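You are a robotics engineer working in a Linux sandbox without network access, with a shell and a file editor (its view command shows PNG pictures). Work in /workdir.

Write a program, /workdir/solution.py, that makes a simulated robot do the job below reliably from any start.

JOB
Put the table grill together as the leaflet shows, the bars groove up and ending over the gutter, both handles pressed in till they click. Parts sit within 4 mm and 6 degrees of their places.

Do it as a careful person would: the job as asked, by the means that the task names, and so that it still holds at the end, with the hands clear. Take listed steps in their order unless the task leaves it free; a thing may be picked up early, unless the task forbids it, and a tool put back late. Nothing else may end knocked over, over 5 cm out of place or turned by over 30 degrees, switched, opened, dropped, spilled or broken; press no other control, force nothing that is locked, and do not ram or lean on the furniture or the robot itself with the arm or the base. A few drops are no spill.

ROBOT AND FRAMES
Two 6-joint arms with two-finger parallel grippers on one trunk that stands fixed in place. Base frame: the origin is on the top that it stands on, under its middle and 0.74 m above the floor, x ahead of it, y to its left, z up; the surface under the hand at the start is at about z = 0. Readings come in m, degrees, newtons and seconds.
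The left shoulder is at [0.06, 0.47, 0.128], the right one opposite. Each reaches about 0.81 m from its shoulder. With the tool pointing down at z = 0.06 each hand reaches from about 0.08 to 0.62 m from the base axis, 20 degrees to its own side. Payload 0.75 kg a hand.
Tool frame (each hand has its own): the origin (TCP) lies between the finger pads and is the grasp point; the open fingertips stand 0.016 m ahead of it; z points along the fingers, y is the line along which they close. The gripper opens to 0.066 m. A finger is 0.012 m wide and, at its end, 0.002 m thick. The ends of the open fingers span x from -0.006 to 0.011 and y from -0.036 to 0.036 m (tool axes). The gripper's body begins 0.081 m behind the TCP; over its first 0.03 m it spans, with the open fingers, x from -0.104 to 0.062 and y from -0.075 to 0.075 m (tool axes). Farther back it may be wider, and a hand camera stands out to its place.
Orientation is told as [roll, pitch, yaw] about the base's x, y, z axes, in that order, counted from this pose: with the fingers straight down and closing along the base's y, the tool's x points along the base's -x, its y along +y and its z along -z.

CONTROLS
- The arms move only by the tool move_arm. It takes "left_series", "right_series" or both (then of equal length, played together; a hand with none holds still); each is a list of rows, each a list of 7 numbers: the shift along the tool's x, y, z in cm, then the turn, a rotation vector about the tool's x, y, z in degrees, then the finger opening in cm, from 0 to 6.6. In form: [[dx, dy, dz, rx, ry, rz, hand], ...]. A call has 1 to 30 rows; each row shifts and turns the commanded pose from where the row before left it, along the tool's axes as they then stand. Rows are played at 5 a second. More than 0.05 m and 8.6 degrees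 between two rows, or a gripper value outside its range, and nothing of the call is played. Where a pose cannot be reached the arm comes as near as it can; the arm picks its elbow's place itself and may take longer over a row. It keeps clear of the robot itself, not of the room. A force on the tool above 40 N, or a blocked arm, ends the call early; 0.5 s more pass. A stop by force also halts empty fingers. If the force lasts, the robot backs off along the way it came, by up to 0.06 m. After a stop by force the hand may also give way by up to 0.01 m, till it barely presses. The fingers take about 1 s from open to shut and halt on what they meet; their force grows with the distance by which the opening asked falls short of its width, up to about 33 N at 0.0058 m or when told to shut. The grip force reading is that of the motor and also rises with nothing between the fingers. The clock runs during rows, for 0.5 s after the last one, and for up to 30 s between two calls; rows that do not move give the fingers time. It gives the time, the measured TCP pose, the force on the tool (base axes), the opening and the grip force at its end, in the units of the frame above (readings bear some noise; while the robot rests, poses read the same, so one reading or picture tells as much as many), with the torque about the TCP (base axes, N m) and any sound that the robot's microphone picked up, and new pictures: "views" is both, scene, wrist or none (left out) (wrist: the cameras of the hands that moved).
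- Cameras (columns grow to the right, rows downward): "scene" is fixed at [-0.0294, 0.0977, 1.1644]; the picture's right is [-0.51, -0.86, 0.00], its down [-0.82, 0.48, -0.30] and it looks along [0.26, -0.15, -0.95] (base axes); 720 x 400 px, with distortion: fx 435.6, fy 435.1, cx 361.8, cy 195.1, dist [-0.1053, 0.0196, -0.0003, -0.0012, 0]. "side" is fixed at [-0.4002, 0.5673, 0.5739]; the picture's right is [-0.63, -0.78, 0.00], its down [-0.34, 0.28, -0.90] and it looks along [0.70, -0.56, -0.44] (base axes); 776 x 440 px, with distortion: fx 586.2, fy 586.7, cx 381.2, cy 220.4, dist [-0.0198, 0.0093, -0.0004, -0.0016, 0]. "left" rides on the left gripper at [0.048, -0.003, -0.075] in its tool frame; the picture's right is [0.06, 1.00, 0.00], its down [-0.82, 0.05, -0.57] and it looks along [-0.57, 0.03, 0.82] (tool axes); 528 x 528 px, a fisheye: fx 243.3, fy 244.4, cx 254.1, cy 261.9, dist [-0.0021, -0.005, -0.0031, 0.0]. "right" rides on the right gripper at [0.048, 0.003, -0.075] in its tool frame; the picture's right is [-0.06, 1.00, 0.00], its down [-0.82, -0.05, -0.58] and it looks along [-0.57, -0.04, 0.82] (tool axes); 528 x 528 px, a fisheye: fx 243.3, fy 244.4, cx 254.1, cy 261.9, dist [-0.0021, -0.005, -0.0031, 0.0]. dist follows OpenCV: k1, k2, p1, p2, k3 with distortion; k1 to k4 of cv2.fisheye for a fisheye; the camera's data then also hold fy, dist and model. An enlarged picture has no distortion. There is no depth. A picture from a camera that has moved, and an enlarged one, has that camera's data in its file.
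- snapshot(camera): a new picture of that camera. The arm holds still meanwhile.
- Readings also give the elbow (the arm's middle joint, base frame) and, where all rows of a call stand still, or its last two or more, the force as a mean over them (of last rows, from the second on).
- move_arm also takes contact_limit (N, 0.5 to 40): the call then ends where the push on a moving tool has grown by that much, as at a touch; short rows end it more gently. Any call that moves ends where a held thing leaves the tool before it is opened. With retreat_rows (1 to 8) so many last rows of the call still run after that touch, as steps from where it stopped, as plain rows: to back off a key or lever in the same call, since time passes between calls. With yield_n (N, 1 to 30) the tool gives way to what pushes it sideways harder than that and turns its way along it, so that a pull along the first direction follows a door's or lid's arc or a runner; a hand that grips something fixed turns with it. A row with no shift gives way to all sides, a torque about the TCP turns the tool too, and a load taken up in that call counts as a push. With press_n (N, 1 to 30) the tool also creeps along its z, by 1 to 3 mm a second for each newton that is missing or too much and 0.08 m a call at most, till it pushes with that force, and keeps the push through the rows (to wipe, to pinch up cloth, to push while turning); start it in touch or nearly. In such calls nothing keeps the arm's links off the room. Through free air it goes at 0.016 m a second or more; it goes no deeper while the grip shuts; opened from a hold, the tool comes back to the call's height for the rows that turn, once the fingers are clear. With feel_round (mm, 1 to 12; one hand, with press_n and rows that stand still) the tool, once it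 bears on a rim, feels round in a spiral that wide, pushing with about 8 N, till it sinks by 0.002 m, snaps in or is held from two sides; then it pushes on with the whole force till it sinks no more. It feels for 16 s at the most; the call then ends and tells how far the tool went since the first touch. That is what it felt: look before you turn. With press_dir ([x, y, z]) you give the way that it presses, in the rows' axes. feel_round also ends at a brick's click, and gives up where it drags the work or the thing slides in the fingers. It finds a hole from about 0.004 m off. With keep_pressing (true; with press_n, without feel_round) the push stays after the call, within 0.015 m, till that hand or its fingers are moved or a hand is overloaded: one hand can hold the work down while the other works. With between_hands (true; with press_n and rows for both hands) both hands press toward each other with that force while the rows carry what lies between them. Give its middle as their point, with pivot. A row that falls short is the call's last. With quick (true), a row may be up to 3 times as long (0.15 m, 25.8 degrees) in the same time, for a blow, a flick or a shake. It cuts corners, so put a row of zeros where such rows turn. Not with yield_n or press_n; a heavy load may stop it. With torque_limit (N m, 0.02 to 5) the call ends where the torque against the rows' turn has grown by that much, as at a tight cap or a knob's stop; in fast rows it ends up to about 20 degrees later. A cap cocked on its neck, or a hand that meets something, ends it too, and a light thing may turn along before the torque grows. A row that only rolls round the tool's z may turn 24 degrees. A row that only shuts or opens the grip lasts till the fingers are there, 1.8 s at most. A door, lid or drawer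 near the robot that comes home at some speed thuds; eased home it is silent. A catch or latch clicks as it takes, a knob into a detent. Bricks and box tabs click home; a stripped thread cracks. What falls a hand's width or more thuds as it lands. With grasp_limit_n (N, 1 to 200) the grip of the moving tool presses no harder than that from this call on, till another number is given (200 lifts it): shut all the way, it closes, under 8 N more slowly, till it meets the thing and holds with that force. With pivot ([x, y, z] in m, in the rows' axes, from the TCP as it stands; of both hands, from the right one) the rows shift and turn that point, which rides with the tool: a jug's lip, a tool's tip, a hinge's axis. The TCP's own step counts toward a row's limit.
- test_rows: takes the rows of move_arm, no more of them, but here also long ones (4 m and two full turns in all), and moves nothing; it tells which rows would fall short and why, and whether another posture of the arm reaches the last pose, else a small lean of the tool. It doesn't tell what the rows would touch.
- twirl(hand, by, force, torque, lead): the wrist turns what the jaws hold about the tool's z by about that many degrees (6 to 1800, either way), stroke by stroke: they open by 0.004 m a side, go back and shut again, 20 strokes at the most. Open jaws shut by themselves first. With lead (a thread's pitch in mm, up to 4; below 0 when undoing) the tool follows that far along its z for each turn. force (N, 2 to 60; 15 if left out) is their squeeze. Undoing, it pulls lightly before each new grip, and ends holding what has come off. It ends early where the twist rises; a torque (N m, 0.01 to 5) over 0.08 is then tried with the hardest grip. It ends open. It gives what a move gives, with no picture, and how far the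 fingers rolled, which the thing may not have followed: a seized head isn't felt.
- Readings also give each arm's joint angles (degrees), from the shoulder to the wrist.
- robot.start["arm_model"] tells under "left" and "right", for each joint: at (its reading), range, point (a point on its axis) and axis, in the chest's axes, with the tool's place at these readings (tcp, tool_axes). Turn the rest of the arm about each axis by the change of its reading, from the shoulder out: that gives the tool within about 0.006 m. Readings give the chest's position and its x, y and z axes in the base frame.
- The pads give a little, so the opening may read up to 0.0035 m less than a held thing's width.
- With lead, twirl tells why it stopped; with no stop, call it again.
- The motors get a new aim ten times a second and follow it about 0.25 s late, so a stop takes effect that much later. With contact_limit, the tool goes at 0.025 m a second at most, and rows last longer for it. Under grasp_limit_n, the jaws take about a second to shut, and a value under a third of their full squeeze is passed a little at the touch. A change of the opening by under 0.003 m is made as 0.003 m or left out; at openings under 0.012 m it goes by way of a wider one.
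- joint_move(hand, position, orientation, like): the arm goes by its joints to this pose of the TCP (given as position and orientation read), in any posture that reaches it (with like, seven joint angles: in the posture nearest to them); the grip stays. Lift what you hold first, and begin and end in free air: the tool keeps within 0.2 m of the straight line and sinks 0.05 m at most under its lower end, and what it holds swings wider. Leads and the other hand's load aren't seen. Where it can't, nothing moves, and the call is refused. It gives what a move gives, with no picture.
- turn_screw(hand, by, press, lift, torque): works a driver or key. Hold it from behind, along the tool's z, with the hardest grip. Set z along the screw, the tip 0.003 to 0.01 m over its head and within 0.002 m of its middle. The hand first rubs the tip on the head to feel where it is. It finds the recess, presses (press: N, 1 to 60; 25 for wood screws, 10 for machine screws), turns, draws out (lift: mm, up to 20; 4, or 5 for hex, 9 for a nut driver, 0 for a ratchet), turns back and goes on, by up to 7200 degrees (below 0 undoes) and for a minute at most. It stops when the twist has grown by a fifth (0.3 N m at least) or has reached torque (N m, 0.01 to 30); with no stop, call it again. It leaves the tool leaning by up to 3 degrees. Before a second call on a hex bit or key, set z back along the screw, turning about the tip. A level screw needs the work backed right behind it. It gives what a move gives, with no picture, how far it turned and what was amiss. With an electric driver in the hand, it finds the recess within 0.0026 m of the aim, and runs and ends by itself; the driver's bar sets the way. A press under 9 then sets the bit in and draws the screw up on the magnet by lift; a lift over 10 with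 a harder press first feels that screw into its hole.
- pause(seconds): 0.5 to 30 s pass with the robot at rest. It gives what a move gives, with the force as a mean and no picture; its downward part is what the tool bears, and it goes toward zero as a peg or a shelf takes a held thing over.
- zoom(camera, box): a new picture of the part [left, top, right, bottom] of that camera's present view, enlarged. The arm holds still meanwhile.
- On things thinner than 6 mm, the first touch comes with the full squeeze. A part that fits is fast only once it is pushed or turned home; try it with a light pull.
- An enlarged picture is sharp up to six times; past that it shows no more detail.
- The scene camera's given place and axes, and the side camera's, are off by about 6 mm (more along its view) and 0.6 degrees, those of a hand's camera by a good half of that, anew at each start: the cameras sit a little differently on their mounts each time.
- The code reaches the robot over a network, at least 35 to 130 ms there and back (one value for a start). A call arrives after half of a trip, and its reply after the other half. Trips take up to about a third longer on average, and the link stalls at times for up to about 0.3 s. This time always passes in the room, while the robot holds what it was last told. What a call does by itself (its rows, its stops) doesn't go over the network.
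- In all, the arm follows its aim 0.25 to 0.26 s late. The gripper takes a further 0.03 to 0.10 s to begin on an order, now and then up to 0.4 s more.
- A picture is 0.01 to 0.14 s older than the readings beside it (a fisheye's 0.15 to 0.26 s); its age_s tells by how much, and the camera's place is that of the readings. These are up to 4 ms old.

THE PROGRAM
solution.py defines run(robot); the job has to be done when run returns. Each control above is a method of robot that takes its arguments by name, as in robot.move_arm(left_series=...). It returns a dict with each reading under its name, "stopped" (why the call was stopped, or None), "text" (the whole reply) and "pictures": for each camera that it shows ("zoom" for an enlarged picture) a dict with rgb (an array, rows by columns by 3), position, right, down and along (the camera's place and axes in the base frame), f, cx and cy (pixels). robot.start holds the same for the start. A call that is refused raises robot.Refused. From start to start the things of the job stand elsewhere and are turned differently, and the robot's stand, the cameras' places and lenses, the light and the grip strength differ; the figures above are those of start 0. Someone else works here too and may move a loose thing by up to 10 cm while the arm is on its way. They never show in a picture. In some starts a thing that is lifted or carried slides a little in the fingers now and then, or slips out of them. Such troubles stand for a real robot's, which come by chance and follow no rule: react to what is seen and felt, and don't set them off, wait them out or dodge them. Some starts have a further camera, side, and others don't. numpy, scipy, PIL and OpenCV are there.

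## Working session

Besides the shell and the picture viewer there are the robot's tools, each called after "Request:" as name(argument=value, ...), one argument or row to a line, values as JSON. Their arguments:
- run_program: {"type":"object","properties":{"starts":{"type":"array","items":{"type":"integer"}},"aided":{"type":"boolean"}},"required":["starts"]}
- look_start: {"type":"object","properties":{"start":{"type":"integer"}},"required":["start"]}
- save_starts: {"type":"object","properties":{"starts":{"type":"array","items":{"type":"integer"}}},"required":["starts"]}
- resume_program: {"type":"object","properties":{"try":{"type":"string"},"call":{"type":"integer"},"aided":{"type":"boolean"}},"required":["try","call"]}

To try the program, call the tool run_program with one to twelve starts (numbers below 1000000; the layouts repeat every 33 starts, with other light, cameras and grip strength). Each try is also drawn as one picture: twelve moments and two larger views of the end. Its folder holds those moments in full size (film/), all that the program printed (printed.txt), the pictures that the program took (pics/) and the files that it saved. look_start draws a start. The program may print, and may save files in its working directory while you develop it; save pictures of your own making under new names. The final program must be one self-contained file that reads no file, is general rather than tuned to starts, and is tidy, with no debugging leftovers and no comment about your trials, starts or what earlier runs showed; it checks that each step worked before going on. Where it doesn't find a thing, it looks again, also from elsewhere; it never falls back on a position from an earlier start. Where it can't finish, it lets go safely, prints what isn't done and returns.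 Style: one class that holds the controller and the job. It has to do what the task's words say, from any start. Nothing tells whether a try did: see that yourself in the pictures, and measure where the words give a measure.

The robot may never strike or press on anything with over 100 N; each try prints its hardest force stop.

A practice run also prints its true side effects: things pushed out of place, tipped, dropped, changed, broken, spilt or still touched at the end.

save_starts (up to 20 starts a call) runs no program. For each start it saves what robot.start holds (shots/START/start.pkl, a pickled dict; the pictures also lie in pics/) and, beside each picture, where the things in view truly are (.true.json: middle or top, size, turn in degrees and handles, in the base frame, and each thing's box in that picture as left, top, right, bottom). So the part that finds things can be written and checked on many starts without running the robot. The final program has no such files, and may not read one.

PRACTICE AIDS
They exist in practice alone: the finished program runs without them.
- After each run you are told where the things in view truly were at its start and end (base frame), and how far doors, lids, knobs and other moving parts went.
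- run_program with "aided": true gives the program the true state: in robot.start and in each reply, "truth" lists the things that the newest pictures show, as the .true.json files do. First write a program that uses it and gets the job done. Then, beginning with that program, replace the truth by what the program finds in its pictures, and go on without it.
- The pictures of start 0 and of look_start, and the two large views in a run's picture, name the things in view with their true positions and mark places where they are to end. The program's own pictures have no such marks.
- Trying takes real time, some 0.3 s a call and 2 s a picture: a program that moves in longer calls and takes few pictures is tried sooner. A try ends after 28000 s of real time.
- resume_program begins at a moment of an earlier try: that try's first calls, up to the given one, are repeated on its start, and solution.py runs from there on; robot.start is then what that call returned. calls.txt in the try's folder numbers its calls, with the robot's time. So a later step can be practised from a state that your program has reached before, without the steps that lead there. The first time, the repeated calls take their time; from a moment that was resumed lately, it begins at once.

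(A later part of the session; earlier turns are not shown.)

```bash
cd /workdir && cat src/f_job.py | sed -n 420,760p
```

```text
        for hand in self.hands * 2:
            if len(sights) < 2:
                self.retire(self.other(hand))
                self.loosen_firebox(2, 0.7)
                sight = self.go_and_look(hand, self.firebox, (), (0.22, 0.32), 45)
                sights += [sight] * sight.anchored
        return sights

    def check_grill(self):
        """Looks over the parts that are built in. Those that are seen to have left their seats count as loose again."""
        sights = self.sight_firebox()
        if not sights:
            raise Lost("the firebox is not where it was")
        for step in reversed(STEPS):
            thing = self.placed.get(step.name)
            if not thing or any(t.kind in COVERS.get(step.kind, ()) for t in self.placed.values()):
                continue
            wide = [Record(**vars(sight) | {"blockers": sight.hands + self.solids(thing)}) for sight in sights]
            if self.is_astray(wide, step, thing) and not (step.kind == "handle" and thing.home):
                hand, closer = self.nearest_hand(thing.T), []
                self.retire(self.other(hand))
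                for _ in range(2):
                    closer.append(self.go_and_look(hand, thing, closer))
                if self.is_astray(closer, step, thing):
                    thing.merit = 30
                    del self.placed[step.name]

    def is_astray(self, sights, step, thing):
        fit = fit_near(sights, thing.kind, self.firebox.T @ thing.within, 2)
        distance, angle = mismatch(thing.kind, fit.T, self.firebox.T @ step.seat)
        return fit.count > 12 and (min(fit.support, fit.firmness) < 0.42 or distance > 3.3 * MM or angle > 5 * DEG)

    def close_charts(self, kind):
        """Charts from the hand cameras, one after the other: where something fell, then all over the table."""
        spots = [thing.T[:2, 3] for thing in self.fallen] + list(itertools.product((0.42, 0.2), (0.12, -0.12, 0.36, -0.36)))
        for spot in np.array(spots):
            target = Record(kind="cup", T=pose([*spot, 0.03]))
            hand = self.nearest_hand(target.T)
            self.retire(self.other(hand))
            with contextlib.suppress(Trouble):
                sight = self.go_and_look(hand, target, (), (0.3, 0.36), 55)
                sight.wide.T = sight.camera
                yield make_chart([sight.wide], spot - 0.22, spot + 0.22)

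    def look_around(self, kind):
        for chart in self.close_charts(kind):
            if found := survey(chart, {kind: 1}, []):
                return found
        raise Lost(f"the {kind} is not to be seen")

    def seek(self, kind, chart):
        """Looks for a part that may have fallen onto other things, till a closer look bears out one of the finds."""
        for count, chart in enumerate(itertools.chain([chart], self.close_charts(kind))):
            finds = strays(chart, kind, self.things)[:6]
            finds.sort(key=lambda find: 0.2 * sum(alike(find, phantom) for phantom in self.phantoms) - find.score)
            for thing in finds[:1 if count else 3]:
                thing.merit = 30
                self.things.append(thing)
                try:
                    return self.inspect(self.nearest_hand(thing.T), thing)
                except Trouble:
                    self.forget(thing)

    def refit(self, thing, sights):
        """The best fit of a loose thing to the sights, over the ways that it may lie."""
        def fitted(poses, shift, turn, tries):
            fits = [fit_pose(sights, SHAPES[kind], T, spread(shift, turn, T[:3, :3]), tries) for T in poses]
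            for fit in fits:
                fit.firmness -= 24 * np.clip(unrest(kind, fit.T[None], solids)[0] - 0.003, 0, 0.015)
            return [fit for fit in fits if apply(fit.T, SHAPES[kind].corners)[:, 2].min() > -0.009
                    and not any(alike(Record(kind=kind, T=fit.T), t, 0.01) for t in others)]

        kind, solids, others = thing.kind, self.solids(thing), [t for t in self.things if t is not thing]
        eye, middle = thing.T[:3, 3] + UP if thing.eye is None else thing.eye, pose(middle_of(kind, np.eye(4)))
        fits = [Record(T=thing.T, support=0, firmness=0, count=1000, each=np.zeros(len(sights)))]
        fits += fitted(rolled(kind, thing.T, eye), 5, (9, 5, 5) if kind == "handle" else (5, 1.5, 2), 48)
        best = max(fits, key=conviction)
        if min(*best.each[-2:], best.firmness + 0.05) < 0.55 or thing.merit > 10 or self.failures:
            for roll in range(0, 180 if kind == "brick" else 360, 30):
                fits += fitted(leanings(kind, thing.T @ middle @ spin(x=roll) @ inv(middle), eye, solids)[:3], 7, (12, 4, 3), 16)
            best = max(fits, key=conviction)
            if best.support + best.firmness < 1.2:
                poses = [shifted(T, level(T)[:3, 1] * side) for T in (thing.T, best.T) for side in (-0.03, -0.015, 0.015, 0.03)]
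                for T, roll in itertools.product(poses, (0, 90, 180, 270)):
                    fits += fitted(leanings(kind, T @ middle @ spin(x=roll) @ inv(middle), eye, solids)[:1], 7, (20, 4, 4), 16)
                best = max(fits, key=conviction)
            best = max([best] + fitted([best.T], 4, (8, 2, 2), 48), key=conviction)
        if best.firmness < 0.66:
            best = max([best] + fitted(slid(best.T), 2.5, 2, 16), key=conviction)
        if kind == "handle":
            poses = [best.T @ spin(x=roll) for roll in (-30, -15, 0, 15, 30, 150, 165, 180, 195, 210)]
            best = max([best] + fitted(poses, 1.5, (7, 2, 2), 16), key=conviction)
        return best

    def inspect(self, hand, thing):
        """Measures a loose thing and its neighbours from two sides."""
        self.retire(self.other(hand))
        sights, grill = [], [(SHAPES[t.kind], t.T) for t in (self.firebox, *self.placed.values())]
        while True:
            sights.append(self.go_and_look(hand, thing, sights))
            explain(sights[-1], grill)
            if len(sights) < 2:
                continue
            fit = self.refit(thing, sights)
            quality = (fit.support + fit.firmness) / 2
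            if min(quality, fit.firmness + 0.05, *fit.each[-2:]) > 0.5 or (len(sights) == 4 and fit.firmness > 0.4):
                break
            if min(quality, fit.each[-1]) < 0.35 or len(sights) == 4:
                self.phantoms.append(Record(kind=thing.kind, T=thing.T))
                self.forget(thing)
                raise Lost(f"the {thing.kind} is not where it was seen")
        thing.T, thing.eye = fit.T, None
        corners = apply(thing.T, SHAPES[thing.kind].mid[::5])
        for near in self.things:
            loose = near.kind != "leaflet" and not among(near, [thing, self.firebox, *self.placed.values()])
            if loose and clearance(np.insert(corners, 3, 0, 1), [(SHAPES[near.kind], near.T)]) < 0.035:
                wide = [Record(view=s.wide, camera=s.camera, doubt=None, blockers=s.hands + self.solids(near)) for s in sights]
                fit = fit_pose(wide, SHAPES[near.kind], near.T, spread(4, (4, 1.5, 2), near.T[:3, :3]), 24)
                if fit.support > 0.5 and fit.count > 25:
                    near.T = fit.T

    def weigh_up(self, hand):
        """Measures how the part lies in the hand, with its own camera and the other hand's; gives the sights."""
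        def fitted(hold, shift, turn, tries):
            roll = turn / 3 + (10 if thing.kind in ("handle", "pan") else 1)
            covariance = spread((shift, shift / 2, shift), (roll, turn, turn / 2), self.tool(hand)[:3, :3])
            return fit_pose(sights, SHAPES[thing.kind], self.tool(hand) @ hold, covariance, tries)

        thing, tips, sights = hand.load, pose([0, 0, 8 * MM]), []
        for attempt in range(3):
            own = self.sight(hand, hand.lens, hand.q, thing)
            sights.append(self.go_and_look(self.other(hand), thing, [own, *sights], (0.18, 0.28), lowest=0))
            if not attempt:
                sights.insert(0, self.look(hand, thing))
            fit, rivals = fitted(hand.hold, 2.5, 3, 48), [fitted(hand.hold, 9, 14, 200)]
            if max(fit.support, rivals[0].support) < 0.55:
                rivals += [fitted(tips @ spin(y=y) @ inv(tips) @ hand.hold, 9, 8, 48) for y in range(-90, 91, 15)]
            fit = max([fit] + [rival for rival in rivals if rival.support > fit.support + 0.03], key=conviction)
            if min(fit.support, fit.each[-1]) > 0.5:
                thing.T, hand.hold = fit.T, inv(self.tool(hand)) @ fit.T
                return sights
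        raise Lost(f"the {thing.kind} is not to be seen in the hand")

    # ------------------------------------------------------------ planning

    def rate(self, hand, tools, widths, solids, height=0.05):
        """The cost of holding something at each of the tool poses: above CRAMPED where the fingers must squeeze in."""
        slack = np.min([self.joints_for(hand, T)[1] for T in (tools, backed(tools), raised(tools, height))], axis=0)
        cost = np.full(len(tools), np.inf)
        usable = np.flatnonzero((slack > 2 * DEG) & (tools[:, 2, 2] < -0.4))
        if len(usable):
            spheres = gripper_spheres(tools[usable], widths[usable] + 0.006)
            room = np.minimum(clearance(spheres, solids + self.furniture, 0.008), height_of(spheres) + 0.003)
            arm = clearance(forearm_spheres(hand.arm, self.joints_for(hand, tools[usable])[0]), solids + self.furniture)
            tight = ((0.008 - room) / 0.004) ** 2 + 10 * np.maximum(0.5 - room / MM, 0)
            cost[usable] = (np.where((room > -2.5 * MM) & (arm > 0.02), tight, np.inf)
                            + np.maximum(1 - slack[usable] / (15 * DEG), 0))
        return cost

    def picking_costs(self, hand, thing):
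        """The cost of taking a thing up with each grasp. After failures, chance has a say in it."""
        grasps = grasps_of(thing.kind)
        chance = min(self.failures, 4) * self.rng.random(len(grasps.T))
        return grasps.cost + chance + self.rate(hand, thing.T @ grasps.T, grasps.width, self.solids(thing))

    def seating_costs(self, step, thing):
        """For each hand's name, the cost of building the part in with each grasp, whichever way round."""
        grasps, costs = grasps_of(step.kind), {}
        for hand in self.hands:
            least = np.full(len(grasps.T), np.inf)
            rated = self.rate(hand, self.firebox.T @ step.loose @ grasps.T, grasps.width, self.solids(thing), step.hover)
            np.minimum.at(least, grasps.family, np.where(rated < CRAMPED, rated, np.inf))
            costs[hand.name] = step.care * (grasps.cost + least[grasps.family])
        return costs

    def meeting(self, giver, kind, held, taken):
        """A pose in the air at which the giver, with grasp `held`, and the other hand, with `taken`, both reach the part."""
        count, taker = 4000, self.other(giver)
        parts = pose(self.rng.uniform([0.18, -0.2, 0.12], [0.5, 0.2, 0.34], (count, 3)),
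                     Rotation.from_quat(self.rng.normal(size=(count, 4))).as_matrix())
        tools = parts[:, None] @ np.array([held, backed(held), taken, backed(taken)])
        (q, a), (p, b) = self.joints_for(giver, tools[:, :2]), self.joints_for(taker, tools[:, 2:])
        q, p, slack = q[:, 0], p[:, 0], np.minimum(a, b).min(1)
        cost = (2 * np.maximum(tools[:, ::2, 2, 2], 0).sum(1) - 3 * np.minimum(slack, 0.3) + 5 * parts[:, 2, 3]
                + 0.2 * (np.abs(q[:, 3:]).sum(1) + np.abs(p[:, 3:]).sum(1))
                + 0.7 * (norm((parts - self.firebox.T)[:, :2, 3], axis=1) < 0.17) - 2 * (kind == "pan") * parts[:, 2, 2])
        solids = self.solids(giver.load) + self.furniture
        for k in [k for k in np.argsort(cost) if slack[k] > 5 * DEG][:30]:
            spheres, part = gripper_spheres(tools[k], WIDE_OPEN), shape_spheres(SHAPES[kind], parts[k])
            arms = forearm_spheres(giver.arm, q[k]), forearm_spheres(taker.arm, p[k])
            every = np.vstack([*spheres, part, *arms])
            if (height_of(every) > 0.06 and clearance(every, solids) > 0.035
                    and clearance(np.vstack([*spheres[2:], arms[1], part]), link_solids(giver.arm, q[k])) > 0.02
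                    and clearance(np.vstack([*spheres[:2], arms[0], part]), link_solids(taker.arm, p[k])) > 0.02):
                return parts[k]
        return None

    def relay(self, hand, kind, held, width, seating):
        """The cheapest hand-over from the grasp `held` that leads to the seat, at once or by handing back."""
        grasps, onward = grasps_of(kind), seating[self.other(hand).name]
        for _ in range(2):
            options = np.argsort(onward)[:min(np.isfinite(onward).sum(), 600)]
            if len(options):
                costs = HAND_OVER + onward[options] + crowding(kind, held, width, options)
                for k in [k for k in np.argsort(costs) if np.isfinite(costs[k])][:5]:
                    place = self.meeting(hand, kind, held, grasps.T[options[k]])
                    if place is not None:
                        return Record(cost=costs[k], grasp=options[k], place=place)
            if "back" not in seating:
                seating["back"] = {}
            if hand.name not in seating["back"]:
                own, options = seating[hand.name], np.argsort(grasps.cost)[:900]
                back = np.full(len(own), np.inf)
                for k in [k for k in np.argsort(own) if np.isfinite(own[k])][:40:5]:
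                    back[options] = np.minimum(back[options], own[k] + crowding(kind, grasps.T[k], grasps.width[k], options))
                seating["back"][hand.name] = HAND_OVER + grasps.cost + back
            onward = seating["back"][hand.name]
        return None

    def plan_pick(self, thing, step, hands):
        """The hand and grasp with which a thing gets to its seat most easily."""
        grasps, seating, plans = grasps_of(step.kind), self.seating_costs(step, thing), []
        picking = [(hand, self.picking_costs(hand, thing)) for hand in hands]
        for hand, costs in picking:
            direct = costs + seating[hand.name] - grasps.cost
            plans += [(direct.min(), hand, direct.argmin()), (costs.min() + PUT_DOWN, hand, costs.argmin())]
        for hand, costs in picking:
            order = np.argsort(costs)
            for k in order[np.unique(np.geomspace(1, max(np.isfinite(costs).sum(), 1), 14).astype(int)) - 1]:
                if costs[k] + HAND_OVER < min(plan[0] for plan in plans):
                    relay = self.relay(hand, step.kind, grasps.T[k], grasps.width[k], seating)
                    plans += [(costs[k] + relay.cost, hand, k)] if relay else []
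        cost, hand, grasp = min(plans, key=lambda plan: plan[0])
        return Record(cost=cost, hand=hand, grasp=grasp)

    def choose(self, step):
        """The loose part that lies on the grill, or else is easiest to build in; and a hand to measure it with."""
        loose = self.loose(step.kind)
        middles = [apply(inv(self.firebox.T), middle_of(t.kind, t.T)) for t in loose]
        loose = [t for t, (x, y, z) in zip(loose, middles) if abs(x) < 0.15 and -0.125 < y < 0.085 and z > 0.03] or loose
        if not loose:
            raise Lost(f"no {step.kind} is to be seen")
        seating, grasps, options = self.seating_costs(step, loose[0]), grasps_of(step.kind), []
        for thing, hand in itertools.product(loose, self.hands):
            costs = self.picking_costs(hand, thing)
            cost = min((costs + seating[hand.name] - grasps.cost).min(),
                       costs.min() + HAND_OVER + min(seating[self.other(hand).name].min(), 2 * HAND_OVER),
                       100 + norm(thing.T[:3, 3] - hand.arm.shoulder))
            options.append((cost - thing.merit, thing, hand))
        return min(options, key=lambda option: option[0])[1:]

    def opening_for(self, T, width, solids):
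        """The opening that leaves the fingers most room, between the part and what stands round it."""
        margins = np.array([1.7, 2.3, 3, 4, 5, 6, 8]) * MM
        room = clearance(gripper_spheres(np.tile(T, (len(margins), 1, 1)), width + 2 * margins), solids, 0.008)
        return width + 2 * margins[np.argmax(np.minimum(margins, room) + np.where(room > 1.5 * MM, 0.1, -0.5) * margins)]

    # ------------------------------------------------------------ handling

    def close_on(self, hand, thing, width):
        """Shuts the fingers and takes the thing as the hand's load, centred between them."""
        before, hand.opening = hand.opening, 0.0
        self.play(hand, [], still=3)
        if not width - 0.0045 < hand.gap < width + 0.003:
            self.open_to(hand, max(before, hand.gap + 0.01))
            raise Trouble(f"the fingers did not close on the {thing.kind} as they should")
        hand.load, hand.width, hand.hold = thing, width, inv(self.tool(hand)) @ thing.T

    def let_go(self, hand, opening):
        hand.load = None
        hand.opening = float(np.clip(opening, 0.012, WIDE_OPEN))
        self.play(hand, [], still=3)
        self.withdraw(hand)

    def withdraw(self, hand):
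        """Draws the hand back or up, whichever touches least."""
        T = self.tool(hand)
        ends = np.array([backed(T), raised(backed(T, 0.03), 0.03), raised(T, STAND_OFF)])
        q, slack = self.joints_for(hand, T + np.array([0.1, 0.2, 0.35, 0.5, 0.75, 1])[:, None, None, None] * (ends - T))
        ways = np.concatenate([q[:, slack[-1] > -2 * DEG], np.linspace(hand.q, [hand.q - [0, 0.1, 0, 0, 0, 0]], 7)[1:]], 1)
        rooms = self.rooms(hand, ways)
        lost = np.maximum(np.minimum(self.rooms(hand, hand.q), 0.003) - rooms, 0).sum(-1)
        merit = (np.minimum(rooms.min(-1), 0.02) - 10 * lost).sum(0) - 0.001 * np.arange(ways.shape[1])
        self.follow(hand, ways[:, merit.argmax()], 0.01, still=2)

    def reach_for(self, hand, thing, grasp, solids):
        """Brings the open fingers round a thing, after a last look from close by."""
        grasps, shape = grasps_of(thing.kind), SHAPES[thing.kind]
        self.open_to(hand, self.opening_for(thing.T @ grasps.T[grasp], grasps.width[grasp], solids + [(shape, thing.T)]))
        self.travel(hand, backed(thing.T @ grasps.T[grasp]), still=2)
        sight = self.look(hand, thing, closely=False)
        fit = fit_pose([sight], shape, thing.T, spread(1.5, 1))
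        if fit.count > 15 and fit.support < 0.4:
            raise Lost(f"the {thing.kind} has gone")
        thing.T = fit.T
        T = thing.T @ grasps.T[grasp]
        self.glide(hand, backed(T, 0.024))
        self.settle(hand, backed(T, 0.024), 1.3 * MM)
        free = hand.force
        self.glide(hand, T, 0.005)
        for _ in range(2):
            if (T - self.tool(hand))[:3, 3] @ T[:3, 2] > 0.003 and (free - hand.force) @ T[:3, 2] > 14:
                self.glide(hand, backed(T), 0.008, unload=True)
                raise Trouble("the fingers land on something")
            self.settle(hand, T, 1.3 * MM, 1)

    def pointing_at(self, tips, deviation):
        """Tool poses with the fingertips at these points, turned and leaning by chance; and how far they lean."""
        leans = self.rng.normal(0, deviation, tips.shape) * [1, 1, 0]
        axes = Rotation.from_rotvec(leans).as_matrix() @ about(2, self.rng.uniform(0, 2 * np.pi, len(tips))) @ DOWN_AXES
        return pose(tips - 16 * MM * axes[..., 2], axes), norm(leans, axis=1)

    def pushes(self, thing, way):
        """Poses of the shut fingers behind or on a thing from which they can move it that way, with costs."""
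        shape, count = SHAPES[thing.kind], 600
        on_top, middle = self.rng.random(count) < 0.3, middle_of(thing.kind, thing.T)
        edges, tops = apply(thing.T, shape.mid), apply(thing.T, top_points(shape, thing.T))
        edges, tops = (points[self.rng.integers(len(points), size=count)] for points in (edges, tops))
        behind = edges - 0.008 * way / norm(way) - 0.005 * UP
        tips = np.where(on_top[:, None], tops, np.maximum(behind, [-1, -1, 0.001]))
        tools, leans = self.pointing_at(tips, 0.25)
        room = clearance(gripper_spheres(tools, 0.0), [(shape, thing.T)])
        costs = 8 * on_top + (np.cross(tips - middle, way)[:, 2] / norm(way) / 0.03) ** 2 + 5 * leans
        usable = room > np.where(on_top, -0.003, 0.003)
        tools[on_top, 2, 3] -= 0.005
        return tools[usable], costs[usable]

    def plan_push(self, thing):
        """The hand, its pose and the way for a push that gives the fingers most room round a part."""
        shape, solids, start, ways = SHAPES[thing.kind], self.solids(thing), thing.T, []
        given = np.minimum(clearances(shape_spheres(shape, start), solids), 0.001) - 0.002
        for angle, length in itertools.product(range(0, 360, 30), (0.012, 0.025, 0.05, 0.08)):
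            way = length * (level(start) @ spin(z=angle))[:3, 0]
            path = np.array([shifted(start, way * u) for u in (0.3, 0.6, 1)])
            if (clearances(shape_spheres(shape, path), solids) > given).all():
                thing.T = path[-1]
                ways.append((min(min(self.picking_costs(hand, thing).min() for hand in self.hands), 40 - 100 * length), way))
                thing.T = start
        plans = [Record(cost=np.inf)]
        for cost, way in sorted(ways, key=lambda pair: pair[0])[:12]:
            tools, costs = self.pushes(thing, way)
```

```bash
cd /workdir && cat src/f_job.py | sed -n 760,1070p
```

```text
            tools, costs = self.pushes(thing, way)
            for hand in self.hands if len(tools) else ():
                total = cost + costs + sum(self.rate(hand, pose(way * u) @ tools, np.full(len(tools), -0.006), solids)
                                           for u in (0, 0.6, 1.2)) / 2
                plans.append(Record(cost=total.min(), hand=hand, T=tools[total.argmin()], way=way))
        return min(plans, key=lambda plan: plan.cost)

    def nudge(self, thing, push):
        """Pushes or drags a part along with the shut fingertips."""
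        hand, T, way = push.hand, push.T, push.way
        self.retire(self.other(hand))
        hand.opening = 0.0
        self.travel(hand, backed(T), still=2)
        self.glide(hand, backed(T, 0.012))
        self.settle(hand, backed(T, 0.012))
        self.sink(hand, T)
        thing.T, thing.merit, self.fallen = shifted(thing.T, way), 30, [thing]
        self.glide(hand, shifted(T, way * (1 + 0.009 / norm(way))), 0.004)
        self.glide(hand, backed(self.tool(hand)), 0.008, unload=True)

    def pick(self, step):
        """Takes up a part for this step, and gives the hand that holds it; none if the part is at a seat already."""
        thing, hand = self.choose(step)
        self.inspect(hand, thing)
        if any(self.register(each, thing) for each in STEPS if each.kind == step.kind and each.name not in self.placed):
            return None
        thing.merit -= 5
        plan = self.plan_pick(thing, step, self.hands)
        if plan.hand is not hand and np.isfinite(plan.cost):
            hand = plan.hand
            self.inspect(hand, thing)
            plan = self.plan_pick(thing, step, [hand])
        grasps = grasps_of(thing.kind)
        tight = self.rate(hand, thing.T @ grasps.T[[plan.grasp]], grasps.width[[plan.grasp]], self.solids(thing))[0]
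        on_table = middle_of(thing.kind, thing.T)[2] < 0.025
        if not np.isfinite(plan.cost) or (tight > CRAMPED and self.failures % 3 != 1 and (on_table or self.failures % 3)):
            push = self.plan_push(thing)
            if push.cost < (tight + 10 if np.isfinite(plan.cost) else np.inf):
                self.nudge(thing, push)
                raise Trouble(f"the {thing.kind} had to be pushed free")
        if not np.isfinite(plan.cost):
            raise Trouble(f"no hand gets at the {thing.kind}")
        self.reach_for(hand, thing, plan.grasp, self.solids(thing))
        self.close_on(hand, thing, grasps.width[plan.grasp])
        self.glide(hand, raised(self.tool(hand), 0.05), 0.008)
        return hand

    def hand_over(self, giver, relay):
        taker, thing = self.other(giver), giver.load
        self.retire(taker)
        self.travel(giver, relay.place @ inv(giver.hold), still=2)
        self.weigh_up(giver)
        self.reach_for(taker, thing, relay.grasp, self.arm_solids(giver))
        self.close_on(taker, thing, grasps_of(thing.kind).width[relay.grasp])
        self.let_go(giver, giver.width + 0.012)
        self.retire(giver)
        return taker

    def sink(self, hand, T):
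        """Goes down toward T till the hand is borne up, and gives the height at which that was."""
        free, height = hand.force[2], (self.tool(hand) - T)[2, 3]
        for _ in range(12):
            before = height
            self.glide(hand, raised(T, max(height - 0.007, -0.002)), 0.003)
            height = (self.tool(hand) - T)[2, 3]
            if height < 0.0005 or (hand.force[2] - free > 6 and before - height < 0.005):
                break
        return height

    def lower(self, hand, goal, mouth, lead):
        """Lowers the load into its guides, `lead` to the side; where it lands on their rim, it lifts and tries anew.

        Tells whether it went down.
        """
        T, height = shifted(goal @ inv(hand.hold), lead), mouth
        for attempt in range(5):
            aim = shifted(T, [*self.rng.normal(0, attempt * 0.15 * MM, 2), 0])
            self.glide(hand, raised(aim, height + 0.009), unload=attempt > 0)
            for above in (0.006, 0.004, 0.0025):
                now = (self.tool(hand) - T)[2, 3]
                self.settle(hand, raised(aim, min(height + above, max(now - 0.001, height + 0.001))), 0.5 * MM, 1)
            height = self.sink(hand, aim)
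            if height < (0.006 if hand.load.kind == "handle" else 0.0022):
                break
        else:
            self.glide(hand, raised(T, mouth + 0.02), 0.008, still=2, unload=True)
            return False
        down = self.tool(hand)
        for push in (2, 3.5, 5) if lead.any() else ():
            self.glide(hand, shifted(down, -push * lead), 0.002, unload=True)
            if (T - self.tool(hand))[:3, 3] @ lead > lead @ lead:
                break
        self.play(hand, [hand.q], unload=True)
        return True

    def seen_at_seat(self, step, thing):
        """The fit of a part about its seat, from where the hands are."""
        self.loosen_firebox(1, 0.5)
        sights = [self.look(hand, thing) for hand in self.hands]
        return fit_near(sights, thing.kind, self.firebox.T @ step.seat, 3)

    def stands_in_holes(self, step, handle):
        fit = self.seen_at_seat(step, handle)
        distance, angle = mismatch("handle", fit.T, self.firebox.T @ step.seat)
        return fit.support > 0.5 and distance < 7 * MM and angle < 6 * DEG

    def install(self, hand, step):
        thing, planned = hand.load, hand.hold
        self.retire(self.other(hand))
        within = inv(self.firebox.T) @ self.goal_for(hand, step)[0]
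        self.travel(hand, raised(self.firebox.T @ within, step.hover) @ inv(hand.hold), still=2)
        self.clicked = False
        for _ in range(4):
            self.loosen_firebox(1, 0.5)
            sights = self.weigh_up(hand)
            if not any(sight.anchored for sight in sights):
                if not any(self.go_and_look(self.other(hand), self.firebox).anchored for _ in range(2)):
                    raise Lost("the firebox is not where it was")
                self.weigh_up(hand)
            if norm(twist_between(planned, hand.hold) * np.repeat([1, 0.08], 3)) > 0.02:
                raise Trouble(f"the {thing.kind} has shifted in the fingers")
            goal = self.firebox.T @ within
            self.glide(hand, raised(goal, step.hover) @ inv(hand.hold))
            if self.lower(hand, goal, step.mouth, self.firebox.T[:3, :3] @ step.lead):
                if step.kind != "handle" or self.clicked or self.stands_in_holes(step, thing):
                    break
                self.glide(hand, raised(self.tool(hand), step.hover), 0.008, still=2)
        else:
            raise Trouble(f"the {thing.kind} does not go down")
        self.let_go(hand, self.opening_for(self.tool(hand), hand.width, self.solids()))
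        thing.T, thing.merit = self.firebox.T @ step.seat, 30
        self.verify(step, thing)

    def plan_press(self, handle):
        """A hand, and a pose in which its shut fingertips lie across the top of a handle's grip."""
        along = self.rng.uniform(-0.012, 0.012, 1500)
        tools, leans = self.pointing_at(handle.T[:3, 3] + along[:, None] * handle.T[:3, 0] + 9.2 * MM * UP, 0.15)
        costs = np.array([self.rate(hand, tools, np.zeros(len(tools)), self.solids(handle)) for hand in self.hands])
        costs += (along / 0.012) ** 2 + (leans / 0.15) ** 2 + 8 * (tools[:, :3, 0] @ handle.T[:3, 0]) ** 2
        costs += min(self.failures, 3) * self.rng.random((2, 1))
        if not np.isfinite(costs.min()):
            raise Trouble("no hand gets at the handle")
        which, k = np.unravel_index(costs.argmin(), costs.shape)
        return self.hands[which], tools[k]

    def press_home(self, handle):
        """Presses a handle straight down, harder and harder till it clicks."""
        (hand, T), self.clicked = self.plan_press(handle), False
        self.retire(self.other(hand))
        hand.opening = 0.0
        self.travel(hand, backed(T), still=2)
        self.glide(hand, raised(T, 0.008))
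        self.settle(hand, raised(T, 0.006))
        try:
            self.sink(hand, T)
            for force in (12, 18, 24, 29, 33, 35, 36, 36):
                if not self.clicked and norm((T - self.tool(hand))[:3, 3]) < 0.009:
                    self.bear_down(hand, force)
        finally:
            handle.home = self.clicked
        self.play(hand, [hand.q], still=2, unload=True)
        self.glide(hand, backed(self.tool(hand)))
        if not handle.home:
            raise Trouble("the handle does not click")

    def verify(self, step, thing):
        """Makes sure that a part just let go sits at its seat."""
        fit = self.seen_at_seat(step, thing)
        if not (step.kind == "handle" and self.clicked):
            if fit.support < 0.4:
                raise Lost(f"the {thing.kind} is not at its seat")
            if fit.firmness < 0.42:
                raise Trouble(f"the {thing.kind} is not clearly seen at its seat")
            thing.T = fit.T
        if not self.register(step, thing):
            raise Trouble(f"the {thing.kind} does not sit right")
        thing.home |= self.clicked

    def register(self, step, thing):
        """Counts a part as built in for this step if it lies at the step's seat, and tells whether it does."""
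        distance, angle = mismatch(thing.kind, thing.T, self.firebox.T @ step.seat)
        if distance < 3 * MM and angle < 4.5 * DEG:
            thing.within, thing.home = inv(self.firebox.T) @ thing.T, step.kind != "handle"
            self.placed[step.name] = thing
        return step.name in self.placed

    def goal_for(self, hand, step):
        """The way round in which the hand best builds in its load as it now holds it, and the cost of that."""
        goals = self.firebox.T @ step.loose @ symmetries(step.kind)
        costs = self.rate(hand, goals @ inv(hand.hold), np.full(len(goals), hand.width), self.solids(hand.load), step.hover)
        return goals[costs.argmin()], costs.min()

    def free_spots(self, hand, rests):
        """Poses of the load, in any of these rests, at which the hand can leave it on the table; the nearest first."""
        count, solids = 6000, self.solids(hand.load)
        spots = pose(self.rng.uniform([0.08, -0.55, 0], [0.55, 0.55, 0], (count, 3)),
                     about(2, self.rng.uniform(0, 2 * np.pi, count)))
        spots = spots @ np.array(rests)[self.rng.integers(len(rests), size=count)]
        spots = spots[np.argsort(np.abs(spots[:, 1, 3]) + 0.3 * spots[:, 0, 3])]
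        spots = spots[self.joints_for(hand, spots @ inv(hand.hold))[1] > 5 * DEG][:1500]
        spots = spots[clearance(shape_spheres(SHAPES[hand.load.kind], spots), solids + self.furniture) > 0.025]
        return spots[self.rate(hand, spots @ inv(hand.hold), np.full(len(spots), hand.width), solids) < 2]

    def put_down(self, hand, step=None):
        """Lays the load on a free spot of the table: for a step, on one from which that is easier."""
        thing = hand.load
        upright = pose(axes=DOWN_AXES) @ hand.hold
        upright = shifted(upright, -UP * apply(upright, SHAPES[thing.kind].corners)[:, 2].min())
        spots = self.free_spots(hand, [rest_pose(thing.kind, *rest[:2]) for rest in RESTS[thing.kind][:2]])
        spots = spots if len(spots) else self.free_spots(hand, [upright])
        if not len(spots):
            raise Trouble(f"no place to put the {thing.kind} down")
        spot, least = spots[0], np.inf
        for thing.T in spots[:120:6] if step else ():
            cost = self.plan_pick(thing, step, self.hands).cost
            spot, least = (thing.T, cost) if cost < least else (spot, least)
            if least < HAND_OVER:
                break
        T = spot @ inv(hand.hold)
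        self.retire(self.other(hand))
        self.travel(hand, raised(T, 0.06))
        self.glide(hand, raised(T, 0.012 if step else 0.06))
        height = self.sink(hand, T)
        self.play(hand, [hand.q], unload=True)
        self.let_go(hand, self.opening_for(self.tool(hand), hand.width, self.solids()))
        thing.T, thing.merit, self.fallen = spot, 30, [thing]
        if step and height > 0.005:
            raise Lost(f"the {thing.kind} does not lie on the table")

    def build_in(self, step):
        hand = next((hand for hand in self.hands if hand.load), None) or self.pick(step)
        for _ in range(5):
            if not hand:
                return None
            if self.goal_for(hand, step)[1] < 4 * CRAMPED:
                return self.install(hand, step)
            relay = self.relay(hand, step.kind, inv(hand.hold), hand.width, self.seating_costs(step, hand.load))
            if relay and (step.kind != "cup" or relay.cost < 2 * HAND_OVER):
                hand = self.hand_over(hand, relay)
            else:
                self.put_down(hand, step)
                hand = self.pick(step)
        raise Trouble(f"the {step.kind} does not get to its seat")

    # ------------------------------------------------------------ the job

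    def back_off(self):
        """Takes the hands out of whatever they are near."""
        for hand in sorted(self.hands, key=lambda hand: bool(hand.load)):
            if not hand.load and hand.opening == 0:
                self.open_to(hand, hand.width + 0.01)
            if self.rooms(hand, hand.q).min() < 0.02:
                self.withdraw(hand)
            if hand.inverted:
                self.unbend(hand)

    def empty_hands(self):
        for hand in self.hands:
            if hand.load:
                self.put_down(hand)

    def open_steps(self):
        return [step for step in STEPS if step.name not in self.placed or not self.placed[step.name].home]

    def build(self):
        """Takes the steps in their order, each again after a trouble. Checks the grill between kinds and at the end."""
        troubles, lost, checked_for = collections.Counter(), True, STEPS[0].kind
        while self.open_steps() or checked_for:
            steps = self.open_steps() or STEPS[-1:]
            step = next((s for s in steps if s.kind == steps[0].kind and troubles[s.name] < PATIENCE), None)
            if not step:
                return
            self.failures, coming = troubles[step.name], step.kind if self.open_steps() else None
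            try:
                self.back_off()
                if lost:
                    self.empty_hands()
                    self.take_stock(step.kind)
                    lost = False
                elif checked_for != coming:
                    count = len(self.placed)
                    self.check_grill()
                    if len(self.placed) < count:
                        raise Trouble("the grill has been disturbed")
                    checked_for = coming
                elif step.name not in self.placed:
                    self.build_in(step)
                else:
                    self.press_home(self.placed[step.name])
            except (Trouble, self.robot.Refused, np.linalg.LinAlgError) as trouble:
                print(f"{step.name}: {trouble}")
                troubles[step.name] += 1
                lost = lost or isinstance(trouble, Lost) or troubles[step.name] % 3 == 0

    def finish(self):
        """Lets go of everything, takes the hands away and tells what is left undone."""
        for action in (self.back_off, self.empty_hands, self.back_off, *(functools.partial(self.retire, h) for h in self.hands)):
            with contextlib.suppress(Trouble, self.robot.Refused):
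                action()
        undone = ", ".join(step.name for step in self.open_steps())
        print(f"Not done: {undone}." if undone else "The grill is put together.")


def run(robot):
    builder = GrillBuilder(robot)
    try:
        builder.build()
    finally:
        builder.finish()
```

```bash
cd /workdir && cat src/d_find.py
```

```text
# ---------------------------------------------------------------- finding things

STOCK = {"pan": 1, "bar": 6, "handle": 2, "gutter": 1, "brick": 2, "cup": 1, "rail": 2, "block": 1, "rail rack": 1,
         "bar rack": 1}
# The ways a thing can lie: its turn about x and y from upright, the yaw after which its look repeats, and how much
# better it has to fit in that way than in the usual one.
RESTS = {"firebox": [(0, 0, 360, 0)], "pan": [(0, 0, 180, 0)], "block": [(0, 0, 180, 0)],
         "bar rack": [(0, 0, 180, 0)], "rail rack": [(0, 0, 180, 0)],
         "bar": [(0, 0, 180, 0), (41, 0, 360, 0.07), (90, 0, 360, 0.12), (180, 0, 180, 0.12)],
         "handle": [(85, 0, 360, 0), (62, 0, 360, 0.01), (0, 0, 180, 0.08), (110, 0, 360, 0.03), (75, 15, 360, 0.03),
                    (75, -15, 360, 0.03)],
         "gutter": [(0, 0, 180, 0), (90, 0, 360, 0.13)], "brick": [(0, 0, 180, 0), (90, 0, 180, 0.05)],
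         "cup": [(0, 0, 1, 0), (90, 0, 360, 0.05)], "rail": [(0, 0, 180, 0), (90, 0, 360, 0)]}
# Colour beside the table's (logarithms of brightness, red over green, blue over green), and its spread.
WOOD = ((-0.18, 0, -0.01), (0.25, 0.04, 0.06))
STEEL = ((-0.13, -0.17, 0.21), (0.35, 0.05, 0.06))
COLOURS = {"firebox": ((-0.53, -0.18, 0.26), (0.3, 0.05, 0.06)), "leaflet": ((0.42, -0.17, 0.24), (0.25, 0.05, 0.08)),
           "pan": ((-0.35, -0.07, 0.15), (0.25, 0.03, 0.04)), "bar": ((-0.68, -0.38, 0.6), (0.35, 0.11, 0.15)),
           "handle": ((-0.48, 0.33, -0.07), (0.3, 0.1, 0.12)), "brick": ((0.22, -0.01, -0.04), (0.12, 0.03, 0.04)),
           "rail": ((-0.33, -0.1, 0.13), (0.35, 0.07, 0.09)), "gutter": STEEL, "cup": STEEL,
           "block": WOOD, "bar rack": WOOD, "rail rack": WOOD}
FIXTURES = ("leaflet", "block", "bar rack", "rail rack")
CELL = 2.5 * MM
DIRECTIONS = 12


def tones(log):
    return np.stack([log.mean(-1), log[..., 0] - log[..., 1], log[..., 2] - log[..., 1]], -1)


def likeness(kind, colour):
    looks = np.float32([COLOURS[kind], STEEL] if kind == "rail" else [COLOURS[kind]])
    return 1 / (1 + np.min([(((colour - mean) / deviation) ** 2).sum(-1) for mean, deviation in looks], axis=0) / 4) ** 2


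def rest_pose(kind, about_x, about_y):
    T = spin(y=about_y) @ spin(x=about_x)
    return shifted(T, -UP * apply(T, SHAPES[kind].corners)[:, 2].min())


def top_points(shape, T, count=24):
    """Points of the shape's surface, evenly spread as seen from above, in its own frame."""
    corners = apply(T, shape.corners)
    low, high = corners.min(0), corners.max(0)
    feet = np.random.default_rng(0).uniform(low, high, (25 * count, 3))
    columns = feet[:, None] * [1, 1, 0] + np.arange(high[2], low[2] - MM, -0.7 * MM)[:, None] * UP
    columns = apply(inv(T), columns)
    points = []
    for column in columns:
        inside = depth_inside(shape, column) > 0
        if inside.any() and len(points) < count:
            points.append(column[inside.argmax()])
    return np.array(points)


def balanced(directions):
    """Weights that lend the few edges of a rare direction more say."""
    alike = (np.abs(directions @ directions.T) > 0.95).sum(1)
    return alike ** -0.5 / (alike ** -0.5).sum()


def top_view(views, low, high):
    """Pictures taken from one place, laid on the table with two pixels to a cell; and where they show it."""
    x, y = (np.arange(a, b, CELL / 2) for a, b in zip(low, high))
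    grid = np.stack([*np.meshgrid(x, y, indexing="ij"), np.zeros((len(x), len(y)))], -1)
    image, best = np.zeros(grid.shape, np.float32), np.zeros(grid.shape[:2])
    for view in views:
        pixels = project(view, apply(inv(view.T), grid))
        shown = in_view(view, pixels, 1)
        layer = np.log(sample(view.image, pixels))
        if (shown & (best > 0)).any():
            layer += np.median((image - layer)[shown & (best > 0)], axis=0)
        quality = shown * view.f[0] * np.clip(np.minimum(pixels, view.size - pixels).min(-1) / 10, 0, 1)
        image[quality > best] = layer[quality > best]
        best = np.maximum(best, quality)
    return image, best > 0


def edge_maps(image, shown):
    """For each direction of an edge's normal: how clearly such an edge runs through or near each cell."""
    image = cv2.GaussianBlur(image, (0, 0), 0.7)
    slopes = np.gradient(image, axis=(0, 1))
    shown = cv2.erode(shown.astype(np.uint8), np.ones((7, 7)))
    i, j = np.mgrid[-5:6, -5:6]
    maps = []
    for angle in np.arange(DIRECTIONS) * np.pi / DIRECTIONS:
        c, s = np.cos(angle), np.sin(angle)
        kernel = np.exp(-(c * i + s * j) ** 2 / 0.5 - (c * j - s * i) ** 2 / 10)
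        across, along = (norm(cv2.filter2D(slopes[0] * float(a) + slopes[1] * float(b), -1, kernel / kernel.sum()), axis=2)
                         for a, b in ((c, s), (-s, c)))
        strength = np.maximum(across - 1.5 * along, 0) ** 2
        strength = cv2.dilate(strength / (strength + 0.025 ** 2), np.ones((3, 3))) * shown
        maps.append((strength - 0.5 * cv2.blur(strength, (25, 25)))[::2, ::2])
    return np.array(maps)


def make_chart(views, low, high):
    """The table between two corners as seen from one place: its edges, and its colours beside the table's own."""
    image, shown = top_view(views, low, high)
    colour = tones(image)
    warmth = colour[..., 1] - colour[..., 2]
    colour -= np.median(colour[shown & (np.abs(warmth - np.percentile(warmth[shown], 70)) < 0.1)], axis=0)
    return Record(views=views, low=low, eye=views[0].T[:3, 3], shown=shown, colour=colour, maps=edge_maps(image, shown),
                  vacant=np.zeros(shown.shape, np.uint8))


def unchanged(chart, earlier):
    """Where a chart looks as an earlier one from the same place did."""
    change = cv2.GaussianBlur(chart.colour - earlier.colour, (0, 0), 1.5)
    change = norm(change - np.median(change[chart.shown], axis=0), axis=2)
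    return cv2.erode((change < max(0.06, 5 * np.median(change[chart.shown]))).astype(np.uint8), np.ones((5, 5)))


def shadow_of(eye, points):
    """Where the eye sees points against the table."""
    return eye[:2] + (points - eye)[..., :2] * eye[2] / np.maximum(eye[2] - points[..., 2:], 0.01)


def chart_pixels(chart, points):
    return (shadow_of(chart.eye, points) - chart.low)[..., ::-1] / (CELL / 2)


def direction_of(runs):
    """The numbers of the edge maps for lines on the table."""
    return np.rint(np.arctan2(runs[..., 0], -runs[..., 1]) * DIRECTIONS / np.pi).astype(int) % DIRECTIONS


@functools.cache
def spots_of(kind, rest):
    return top_points(SHAPES[kind], rest_pose(kind, *RESTS[kind][rest][:2]))


def guesses(chart, kind, maps, free, lift=0.0):
    """Likely poses of a thing at some height, the best first, from sliding its outline over the chart's maps."""
    shape, pad, low, eye = SHAPES[kind], 130, chart.low, chart.eye
    hue = likeness(kind, chart.colour)[::2, ::2] * free
    stack = np.pad(np.clip(np.array([*maps, hue]) * free * 150 + 75, 0, 255).astype(np.uint8),
                   ((0, 0), (pad, 2 * pad), (pad, 2 * pad)), constant_values=75)
    size = int(np.clip(0.17 * eye[2] / CELL, 24, 90))
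    windows = np.lib.stride_tricks.sliding_window_view(stack, (size, size), (1, 2))
    promising = cv2.dilate(cv2.blur(hue, (4, 4)), np.ones((31, 31))) > 0.4
    found = []
    for number, (about_x, about_y, period, _) in enumerate(RESTS[kind]):
        rest = shifted(rest_pose(kind, about_x, about_y), lift * UP)
        mid, half = apply(rest, shape.mid), shape.half @ rest[:3, :3].T
        usable = np.flatnonzero(~hidden_by(shape, apply(inv(rest), 50 * UP), shape.mid)
                                & (np.abs(half[:, 2]) < 0.8 * norm(half, axis=1)))
        weight = balanced(half[usable] / norm(half[usable], axis=1)[:, None])
        chosen = usable[np.searchsorted(np.cumsum(weight), (np.arange(110) + 0.5) / 110)]
        faces = apply(rest, spots_of(kind, number)[:16])
        yaws = np.arange(0, period, np.clip(0.25 / norm(mid[:, :2], axis=1).max(), 2, 12)) * DEG
        turns = np.swapaxes(about(2, yaws), 1, 2)
        points = np.vstack([mid[chosen], faces]) @ turns
        halves, one, other = (v[chosen] @ rest[:3, :3].T @ turns for v in (shape.half, shape.one, shape.other))
        for i, j in itertools.product(*(range(0, n, size) for n in hue.shape)):
            if not promising[i:i + size, j:j + size].any():
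                continue
            sight = eye - [*(low + CELL * (np.array([i, j]) + size / 2)), 0]
            flat = shadow_of(sight, points)
            cells = np.clip(np.rint(flat / CELL).astype(int), -pad, pad) + [i + pad, j + pad]
            bins = direction_of(shadow_of(sight, points[:, :110] + halves) - flat[:, :110])
            facing = one @ sight > 0, other @ sight > 0
            seen = np.where(shape.smooth[chosen], np.abs(one @ sight) < 0.25 * norm(sight), facing[0] | facing[1])
            scores = np.zeros((len(yaws), size, size), np.float32)
            for k, (cell, use) in enumerate(zip(cells, seen)):
                edges = windows[bins[k, use], cell[:110][use, 0], cell[:110][use, 1]].sum(0, dtype=np.uint16)
                hues = windows[-1, cell[110:, 0], cell[110:, 1]].sum(0, dtype=np.uint16)
                scores[k] = edges * np.float32(1 / max(use.sum(), 1)) + hues * np.float32(0.5 / len(faces))
            top = scores.max(0)
            for a, b in np.argwhere((top == cv2.dilate(top, np.ones((5, 5)))) & (top > 165)):
                T = pose([*(low + CELL * np.array([i + a, j + b])), 0], about(2, yaws[scores[:, a, b].argmax()]))
                found.append(Record(kind=kind, T=T @ rest, rest=number, score=(top[a, b] - 112.5) / 150))
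    return sorted(found, key=lambda guess: -guess.score)


def conviction(fit):
    """How far a fit stands out from what chance edges would give."""
    return ((fit.support + fit.firmness) / 2 - 0.3) * fit.count


def slid(T):
    """Poses shifted along a part's length, which few of its edges would show."""
    return [T @ pose([x * MM, 0, 0]) for x in range(-28, 29, 7) if x]


def fit_near(sights, kind, T, deviation):
    """Fits a part that should lie at T, or else some way along its length from there."""
    fit = fit_pose(sights, SHAPES[kind], T, spread(deviation, deviation))
    rivals = [fit_pose(sights, SHAPES[kind], start, spread(2.5, 2), 16) for start in slid(T) if fit.firmness < 0.66]
    return max([fit] + [rival for rival in rivals if rival.firmness > max(fit.firmness + 0.12, 0.55)], key=conviction)


def resting_spread(kind, T):
    """How far a guessed pose may be off."""
    if kind == "handle":
        return spread((3, 3, 3), (12, 6, 6), T[:3, :3])
    return spread((2.5, 2.5, 1), (8, 1, 1.5) if kind == "bar" else (1.5, 1, 1.5), T[:3, :3])


def find_leaflet(chart):
    """The leaflet's board, from where a broad and deep field of white begins."""
    white = (chart.shown & (likeness("leaflet", chart.colour) > 0.3)).astype(np.float32)
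    band = cv2.blur(white, (round(0.42 / (CELL / 2)), 3), borderType=cv2.BORDER_CONSTANT)
    broad = (band.max(1) > 0.5).astype(np.float32)
    rows = np.flatnonzero((broad > 0) & (np.convolve(broad, np.ones(60))[59:] > 40))
    if not len(rows):
        return []
    foot = chart.low + CELL / 2 * np.array([rows[0], band[rows[0]:rows[0] + 10].mean(0).argmax()])
    return [Record(kind="leaflet", T=pose([*foot, 0]))]


def racks_under(kind, things):
    """Poses of a rack that would hold the most of the bars or rails found."""
    if kind == "bar rack":
        held = [level(t.T) @ spin(z=90) for t in things if t.kind == "bar"]
        seats = np.array([[x * MM, 0, 0] for x in NOTCHES])
    else:
        held = [level(t.T) for t in things if t.kind == "rail"]
        seats = np.array([[0, s * 25 * MM, 0] for s in SIDES])
    poses = [T @ pose(-seat) for T in held for seat in seats]
    filled = [sum(norm(apply(P, seats) - T[:3, 3], axis=1).min() < 0.008 for T in held) for P in poses]
    return [Record(kind=kind, rest=0, score=0, T=P) for P, n in zip(poses, filled) if n == max(filled)]


def judge(chart, guess, things, covariance):
    """Fits a guess to the chart's pictures, and scores it by edges and colour; lower where the table is thought vacant."""
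    shape = SHAPES[guess.kind]
    blockers = [(SHAPES[t.kind], t.T) for t in things if t.kind not in FIXTURES]
    outline = apply(guess.T, shape.mid[::3])
    sights = [Record(view=v, camera=v.T, doubt=None, blockers=blockers) for v in chart.views[1:] or chart.views
              if in_view(v, project(v, apply(inv(v.T), outline))).any()]
    fit = fit_pose(sights, shape, guess.T, covariance, tries=12)
    spots = chart_pixels(chart, apply(fit.T, spots_of(guess.kind, guess.rest)))[None]
    score = (0.45 * fit.support + 0.3 * fit.firmness + 0.25 * likeness(guess.kind, sample(chart.colour, spots)).mean()
             - 0.25 * sample(chart.vacant, spots).mean())
    return Record(kind=guess.kind, T=fit.T, rest=guess.rest, score=score, eye=chart.eye, count=fit.count)


def uncovered(chart, things):
    """Where the chart shows none of these things."""
    free = chart.shown.astype(np.uint8)
    for thing in things:
        for solid in SHAPES[thing.kind].solids:
            cv2.fillConvexPoly(free, cv2.convexHull(np.rint(chart_pixels(chart, apply(thing.T, solid))).astype(np.int32)), 0)
    return free


def survey(chart, wanted, known):
    """Seeks the wanted numbers of things on the table."""
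    things = list(known)

    def unclaimed(kind):
        """Where the things known so far leave room to see one of this kind."""
        return uncovered(chart, [t for t in things if t.kind == kind or t.kind not in FIXTURES[kind != "handle":]])

    def is_free(guess):
        pixels = chart_pixels(chart, apply(guess.T, spots_of(guess.kind, guess.rest)))
        return sample(free, pixels[None]).mean() > (0.2 if guess.kind in FIXTURES else 0.6)

    def rated(guess):
        fit = judge(chart, guess, things, resting_spread(guess.kind, guess.T))
        fit.score -= RESTS[guess.kind][guess.rest][3]
        return fit

    for kind, count in wanted.items():
        if not count:
            continue
        free, fits = unclaimed(kind), []
        waiting = racks_under(kind, things) if kind.endswith("rack") else []
        if kind != "bar rack":
            waiting += guesses(chart, kind, chart.maps, free[::2, ::2])
        for _ in range(25 + 5 * count):
            waiting = [g for g in waiting[:400] if is_free(g)]
            if not count or not waiting:
                break
            first, rivals = waiting[0], {}
            near = [g for g in waiting if norm((g.T - first.T)[:2, 3]) < (0.03 if kind == "handle" else 0.012)]
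            for guess in near:
                rivals.setdefault(guess.rest, guess)
            waiting = [g for g in waiting if g is not first and not any(
                g.rest == r.rest and norm((g.T - r.T)[:2, 3]) < 0.008 for r in rivals.values())]
            fits.append(max(map(rated, rivals.values()), key=lambda f: f.score))
            if fits[-1].score > 0.64 and is_free(fits[-1]) and kind != "bar rack":
                things.append(fits.pop())
                free, count = unclaimed(kind), count - 1
        for fit in sorted(fits, key=lambda f: -f.score):
            if count and fit.score > (0.25 if kind == "bar rack" else 0.42) and is_free(fit):
                things.append(fit)
                free, count = unclaimed(kind), count - 1
    return things[len(known):]


def middle_of(kind, T):
    return apply(T, (SHAPES[kind].low + SHAPES[kind].high) / 2)


def alike(one, other, distance=0.014):
    """Whether two finds stand for the same thing at the same place."""
    return (one.kind == other.kind and norm(middle_of(one.kind, one.T) - middle_of(one.kind, other.T)) < distance
            and (one.kind == "cup" or abs(one.T[:3, 0] @ other.T[:3, 0]) > 0.95))


def unrest(kind, poses, solids):
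    """For poses of a part: by how much one of its ends floats over what should bear it, or sinks into it."""
    spheres = shape_spheres(SHAPES[kind], poses)
    front = (spheres[0, :, :3] - middle_of(kind, poses[0])) @ poses[0, :3, 0] > 0
    gaps = [np.minimum(clearance(end, solids, 0.02), height_of(end)) for end in (spheres[:, front], spheres[:, ~front])]
    return np.abs(np.array(gaps) - MM).max(0)


def leanings(kind, T, eye, solids):
    """The poses that look much like T from the eye, and in which both ends of the part bear on something."""
    middle = middle_of(kind, T)
    ray, across = (eye - middle) / (eye - middle)[2], level(T)[:3, 1]
    pitches = np.arange(-42, 43, 21 if kind in ("handle", "cup") else 6) * DEG + np.arcsin(T[2, 0])
    poses = np.array([pose(middle + ray * (height - middle[2]), turn(across * pitch)) @ pose(-middle) @ T
                      for height in np.arange(0.006, 0.15, 0.009) for pitch in pitches])
    misfit = unrest(kind, poses, solids)
    return poses[[k for k in np.argsort(misfit) if misfit[k] < 0.006]]


def strays(chart, kind, known):
    """Likely poses, the best first, of a part that may have fallen anywhere, also onto or against the known things."""
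    solids = [(SHAPES[t.kind], t.T) for t in known if t.kind != "leaflet"]
    explained = np.zeros(chart.maps.shape, np.uint8)
    for shape, T in solids:
        sight = Record(view=chart.views[0], camera=chart.views[0].T, blockers=[s for s in solids if s[1] is not T])
        mid, half = seen_pieces(sight, shape, T)
        ends = np.stack([chart_pixels(chart, mid + s * half) / 2 for s in SIDES], 1)
        for number, line in zip(direction_of((ends[:, 1] - ends[:, 0])[:, ::-1]), np.rint(ends).astype(np.int32)):
            for k in (-1, 0, 1):
                cv2.polylines(explained[(number + k) % DIRECTIONS], [line], False, 1, 2)
    maps = np.where(explained > 0, np.minimum(chart.maps, 0.25), chart.maps)
    free = uncovered(chart, [t for t in known if t.kind == "leaflet"])
    found = [g for lift in (0.01, 0.05, 0.1) for g in guesses(chart, kind, maps, free[::2, ::2], lift)]
    places, fits = [], []
    for guess in sorted(found, key=lambda g: -g.score)[:300]:
        place = Record(kind=kind, T=pose([*shadow_of(chart.eye, middle_of(kind, guess.T)), 0]) @ level(pose(axes=guess.T[:3, :3])))
        if len(places) < 14 and sum(alike(place, other, 0.02) for other in places) < 2:
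            places.append(place)
            for T in leanings(kind, guess.T, chart.eye, solids)[:6]:
                fit = judge(chart, Record(kind=kind, T=T, rest=guess.rest), known, spread(4, (12, 3, 2), T[:3, :3]))
                fit.score += guess.score
                fits.append(fit)
    best = []
    for fit in sorted(fits, key=lambda f: -f.score):
        if fit.count > 15 and not any(alike(fit, other, 0.025) for other in best + known):
            best.append(fit)
    return best
```

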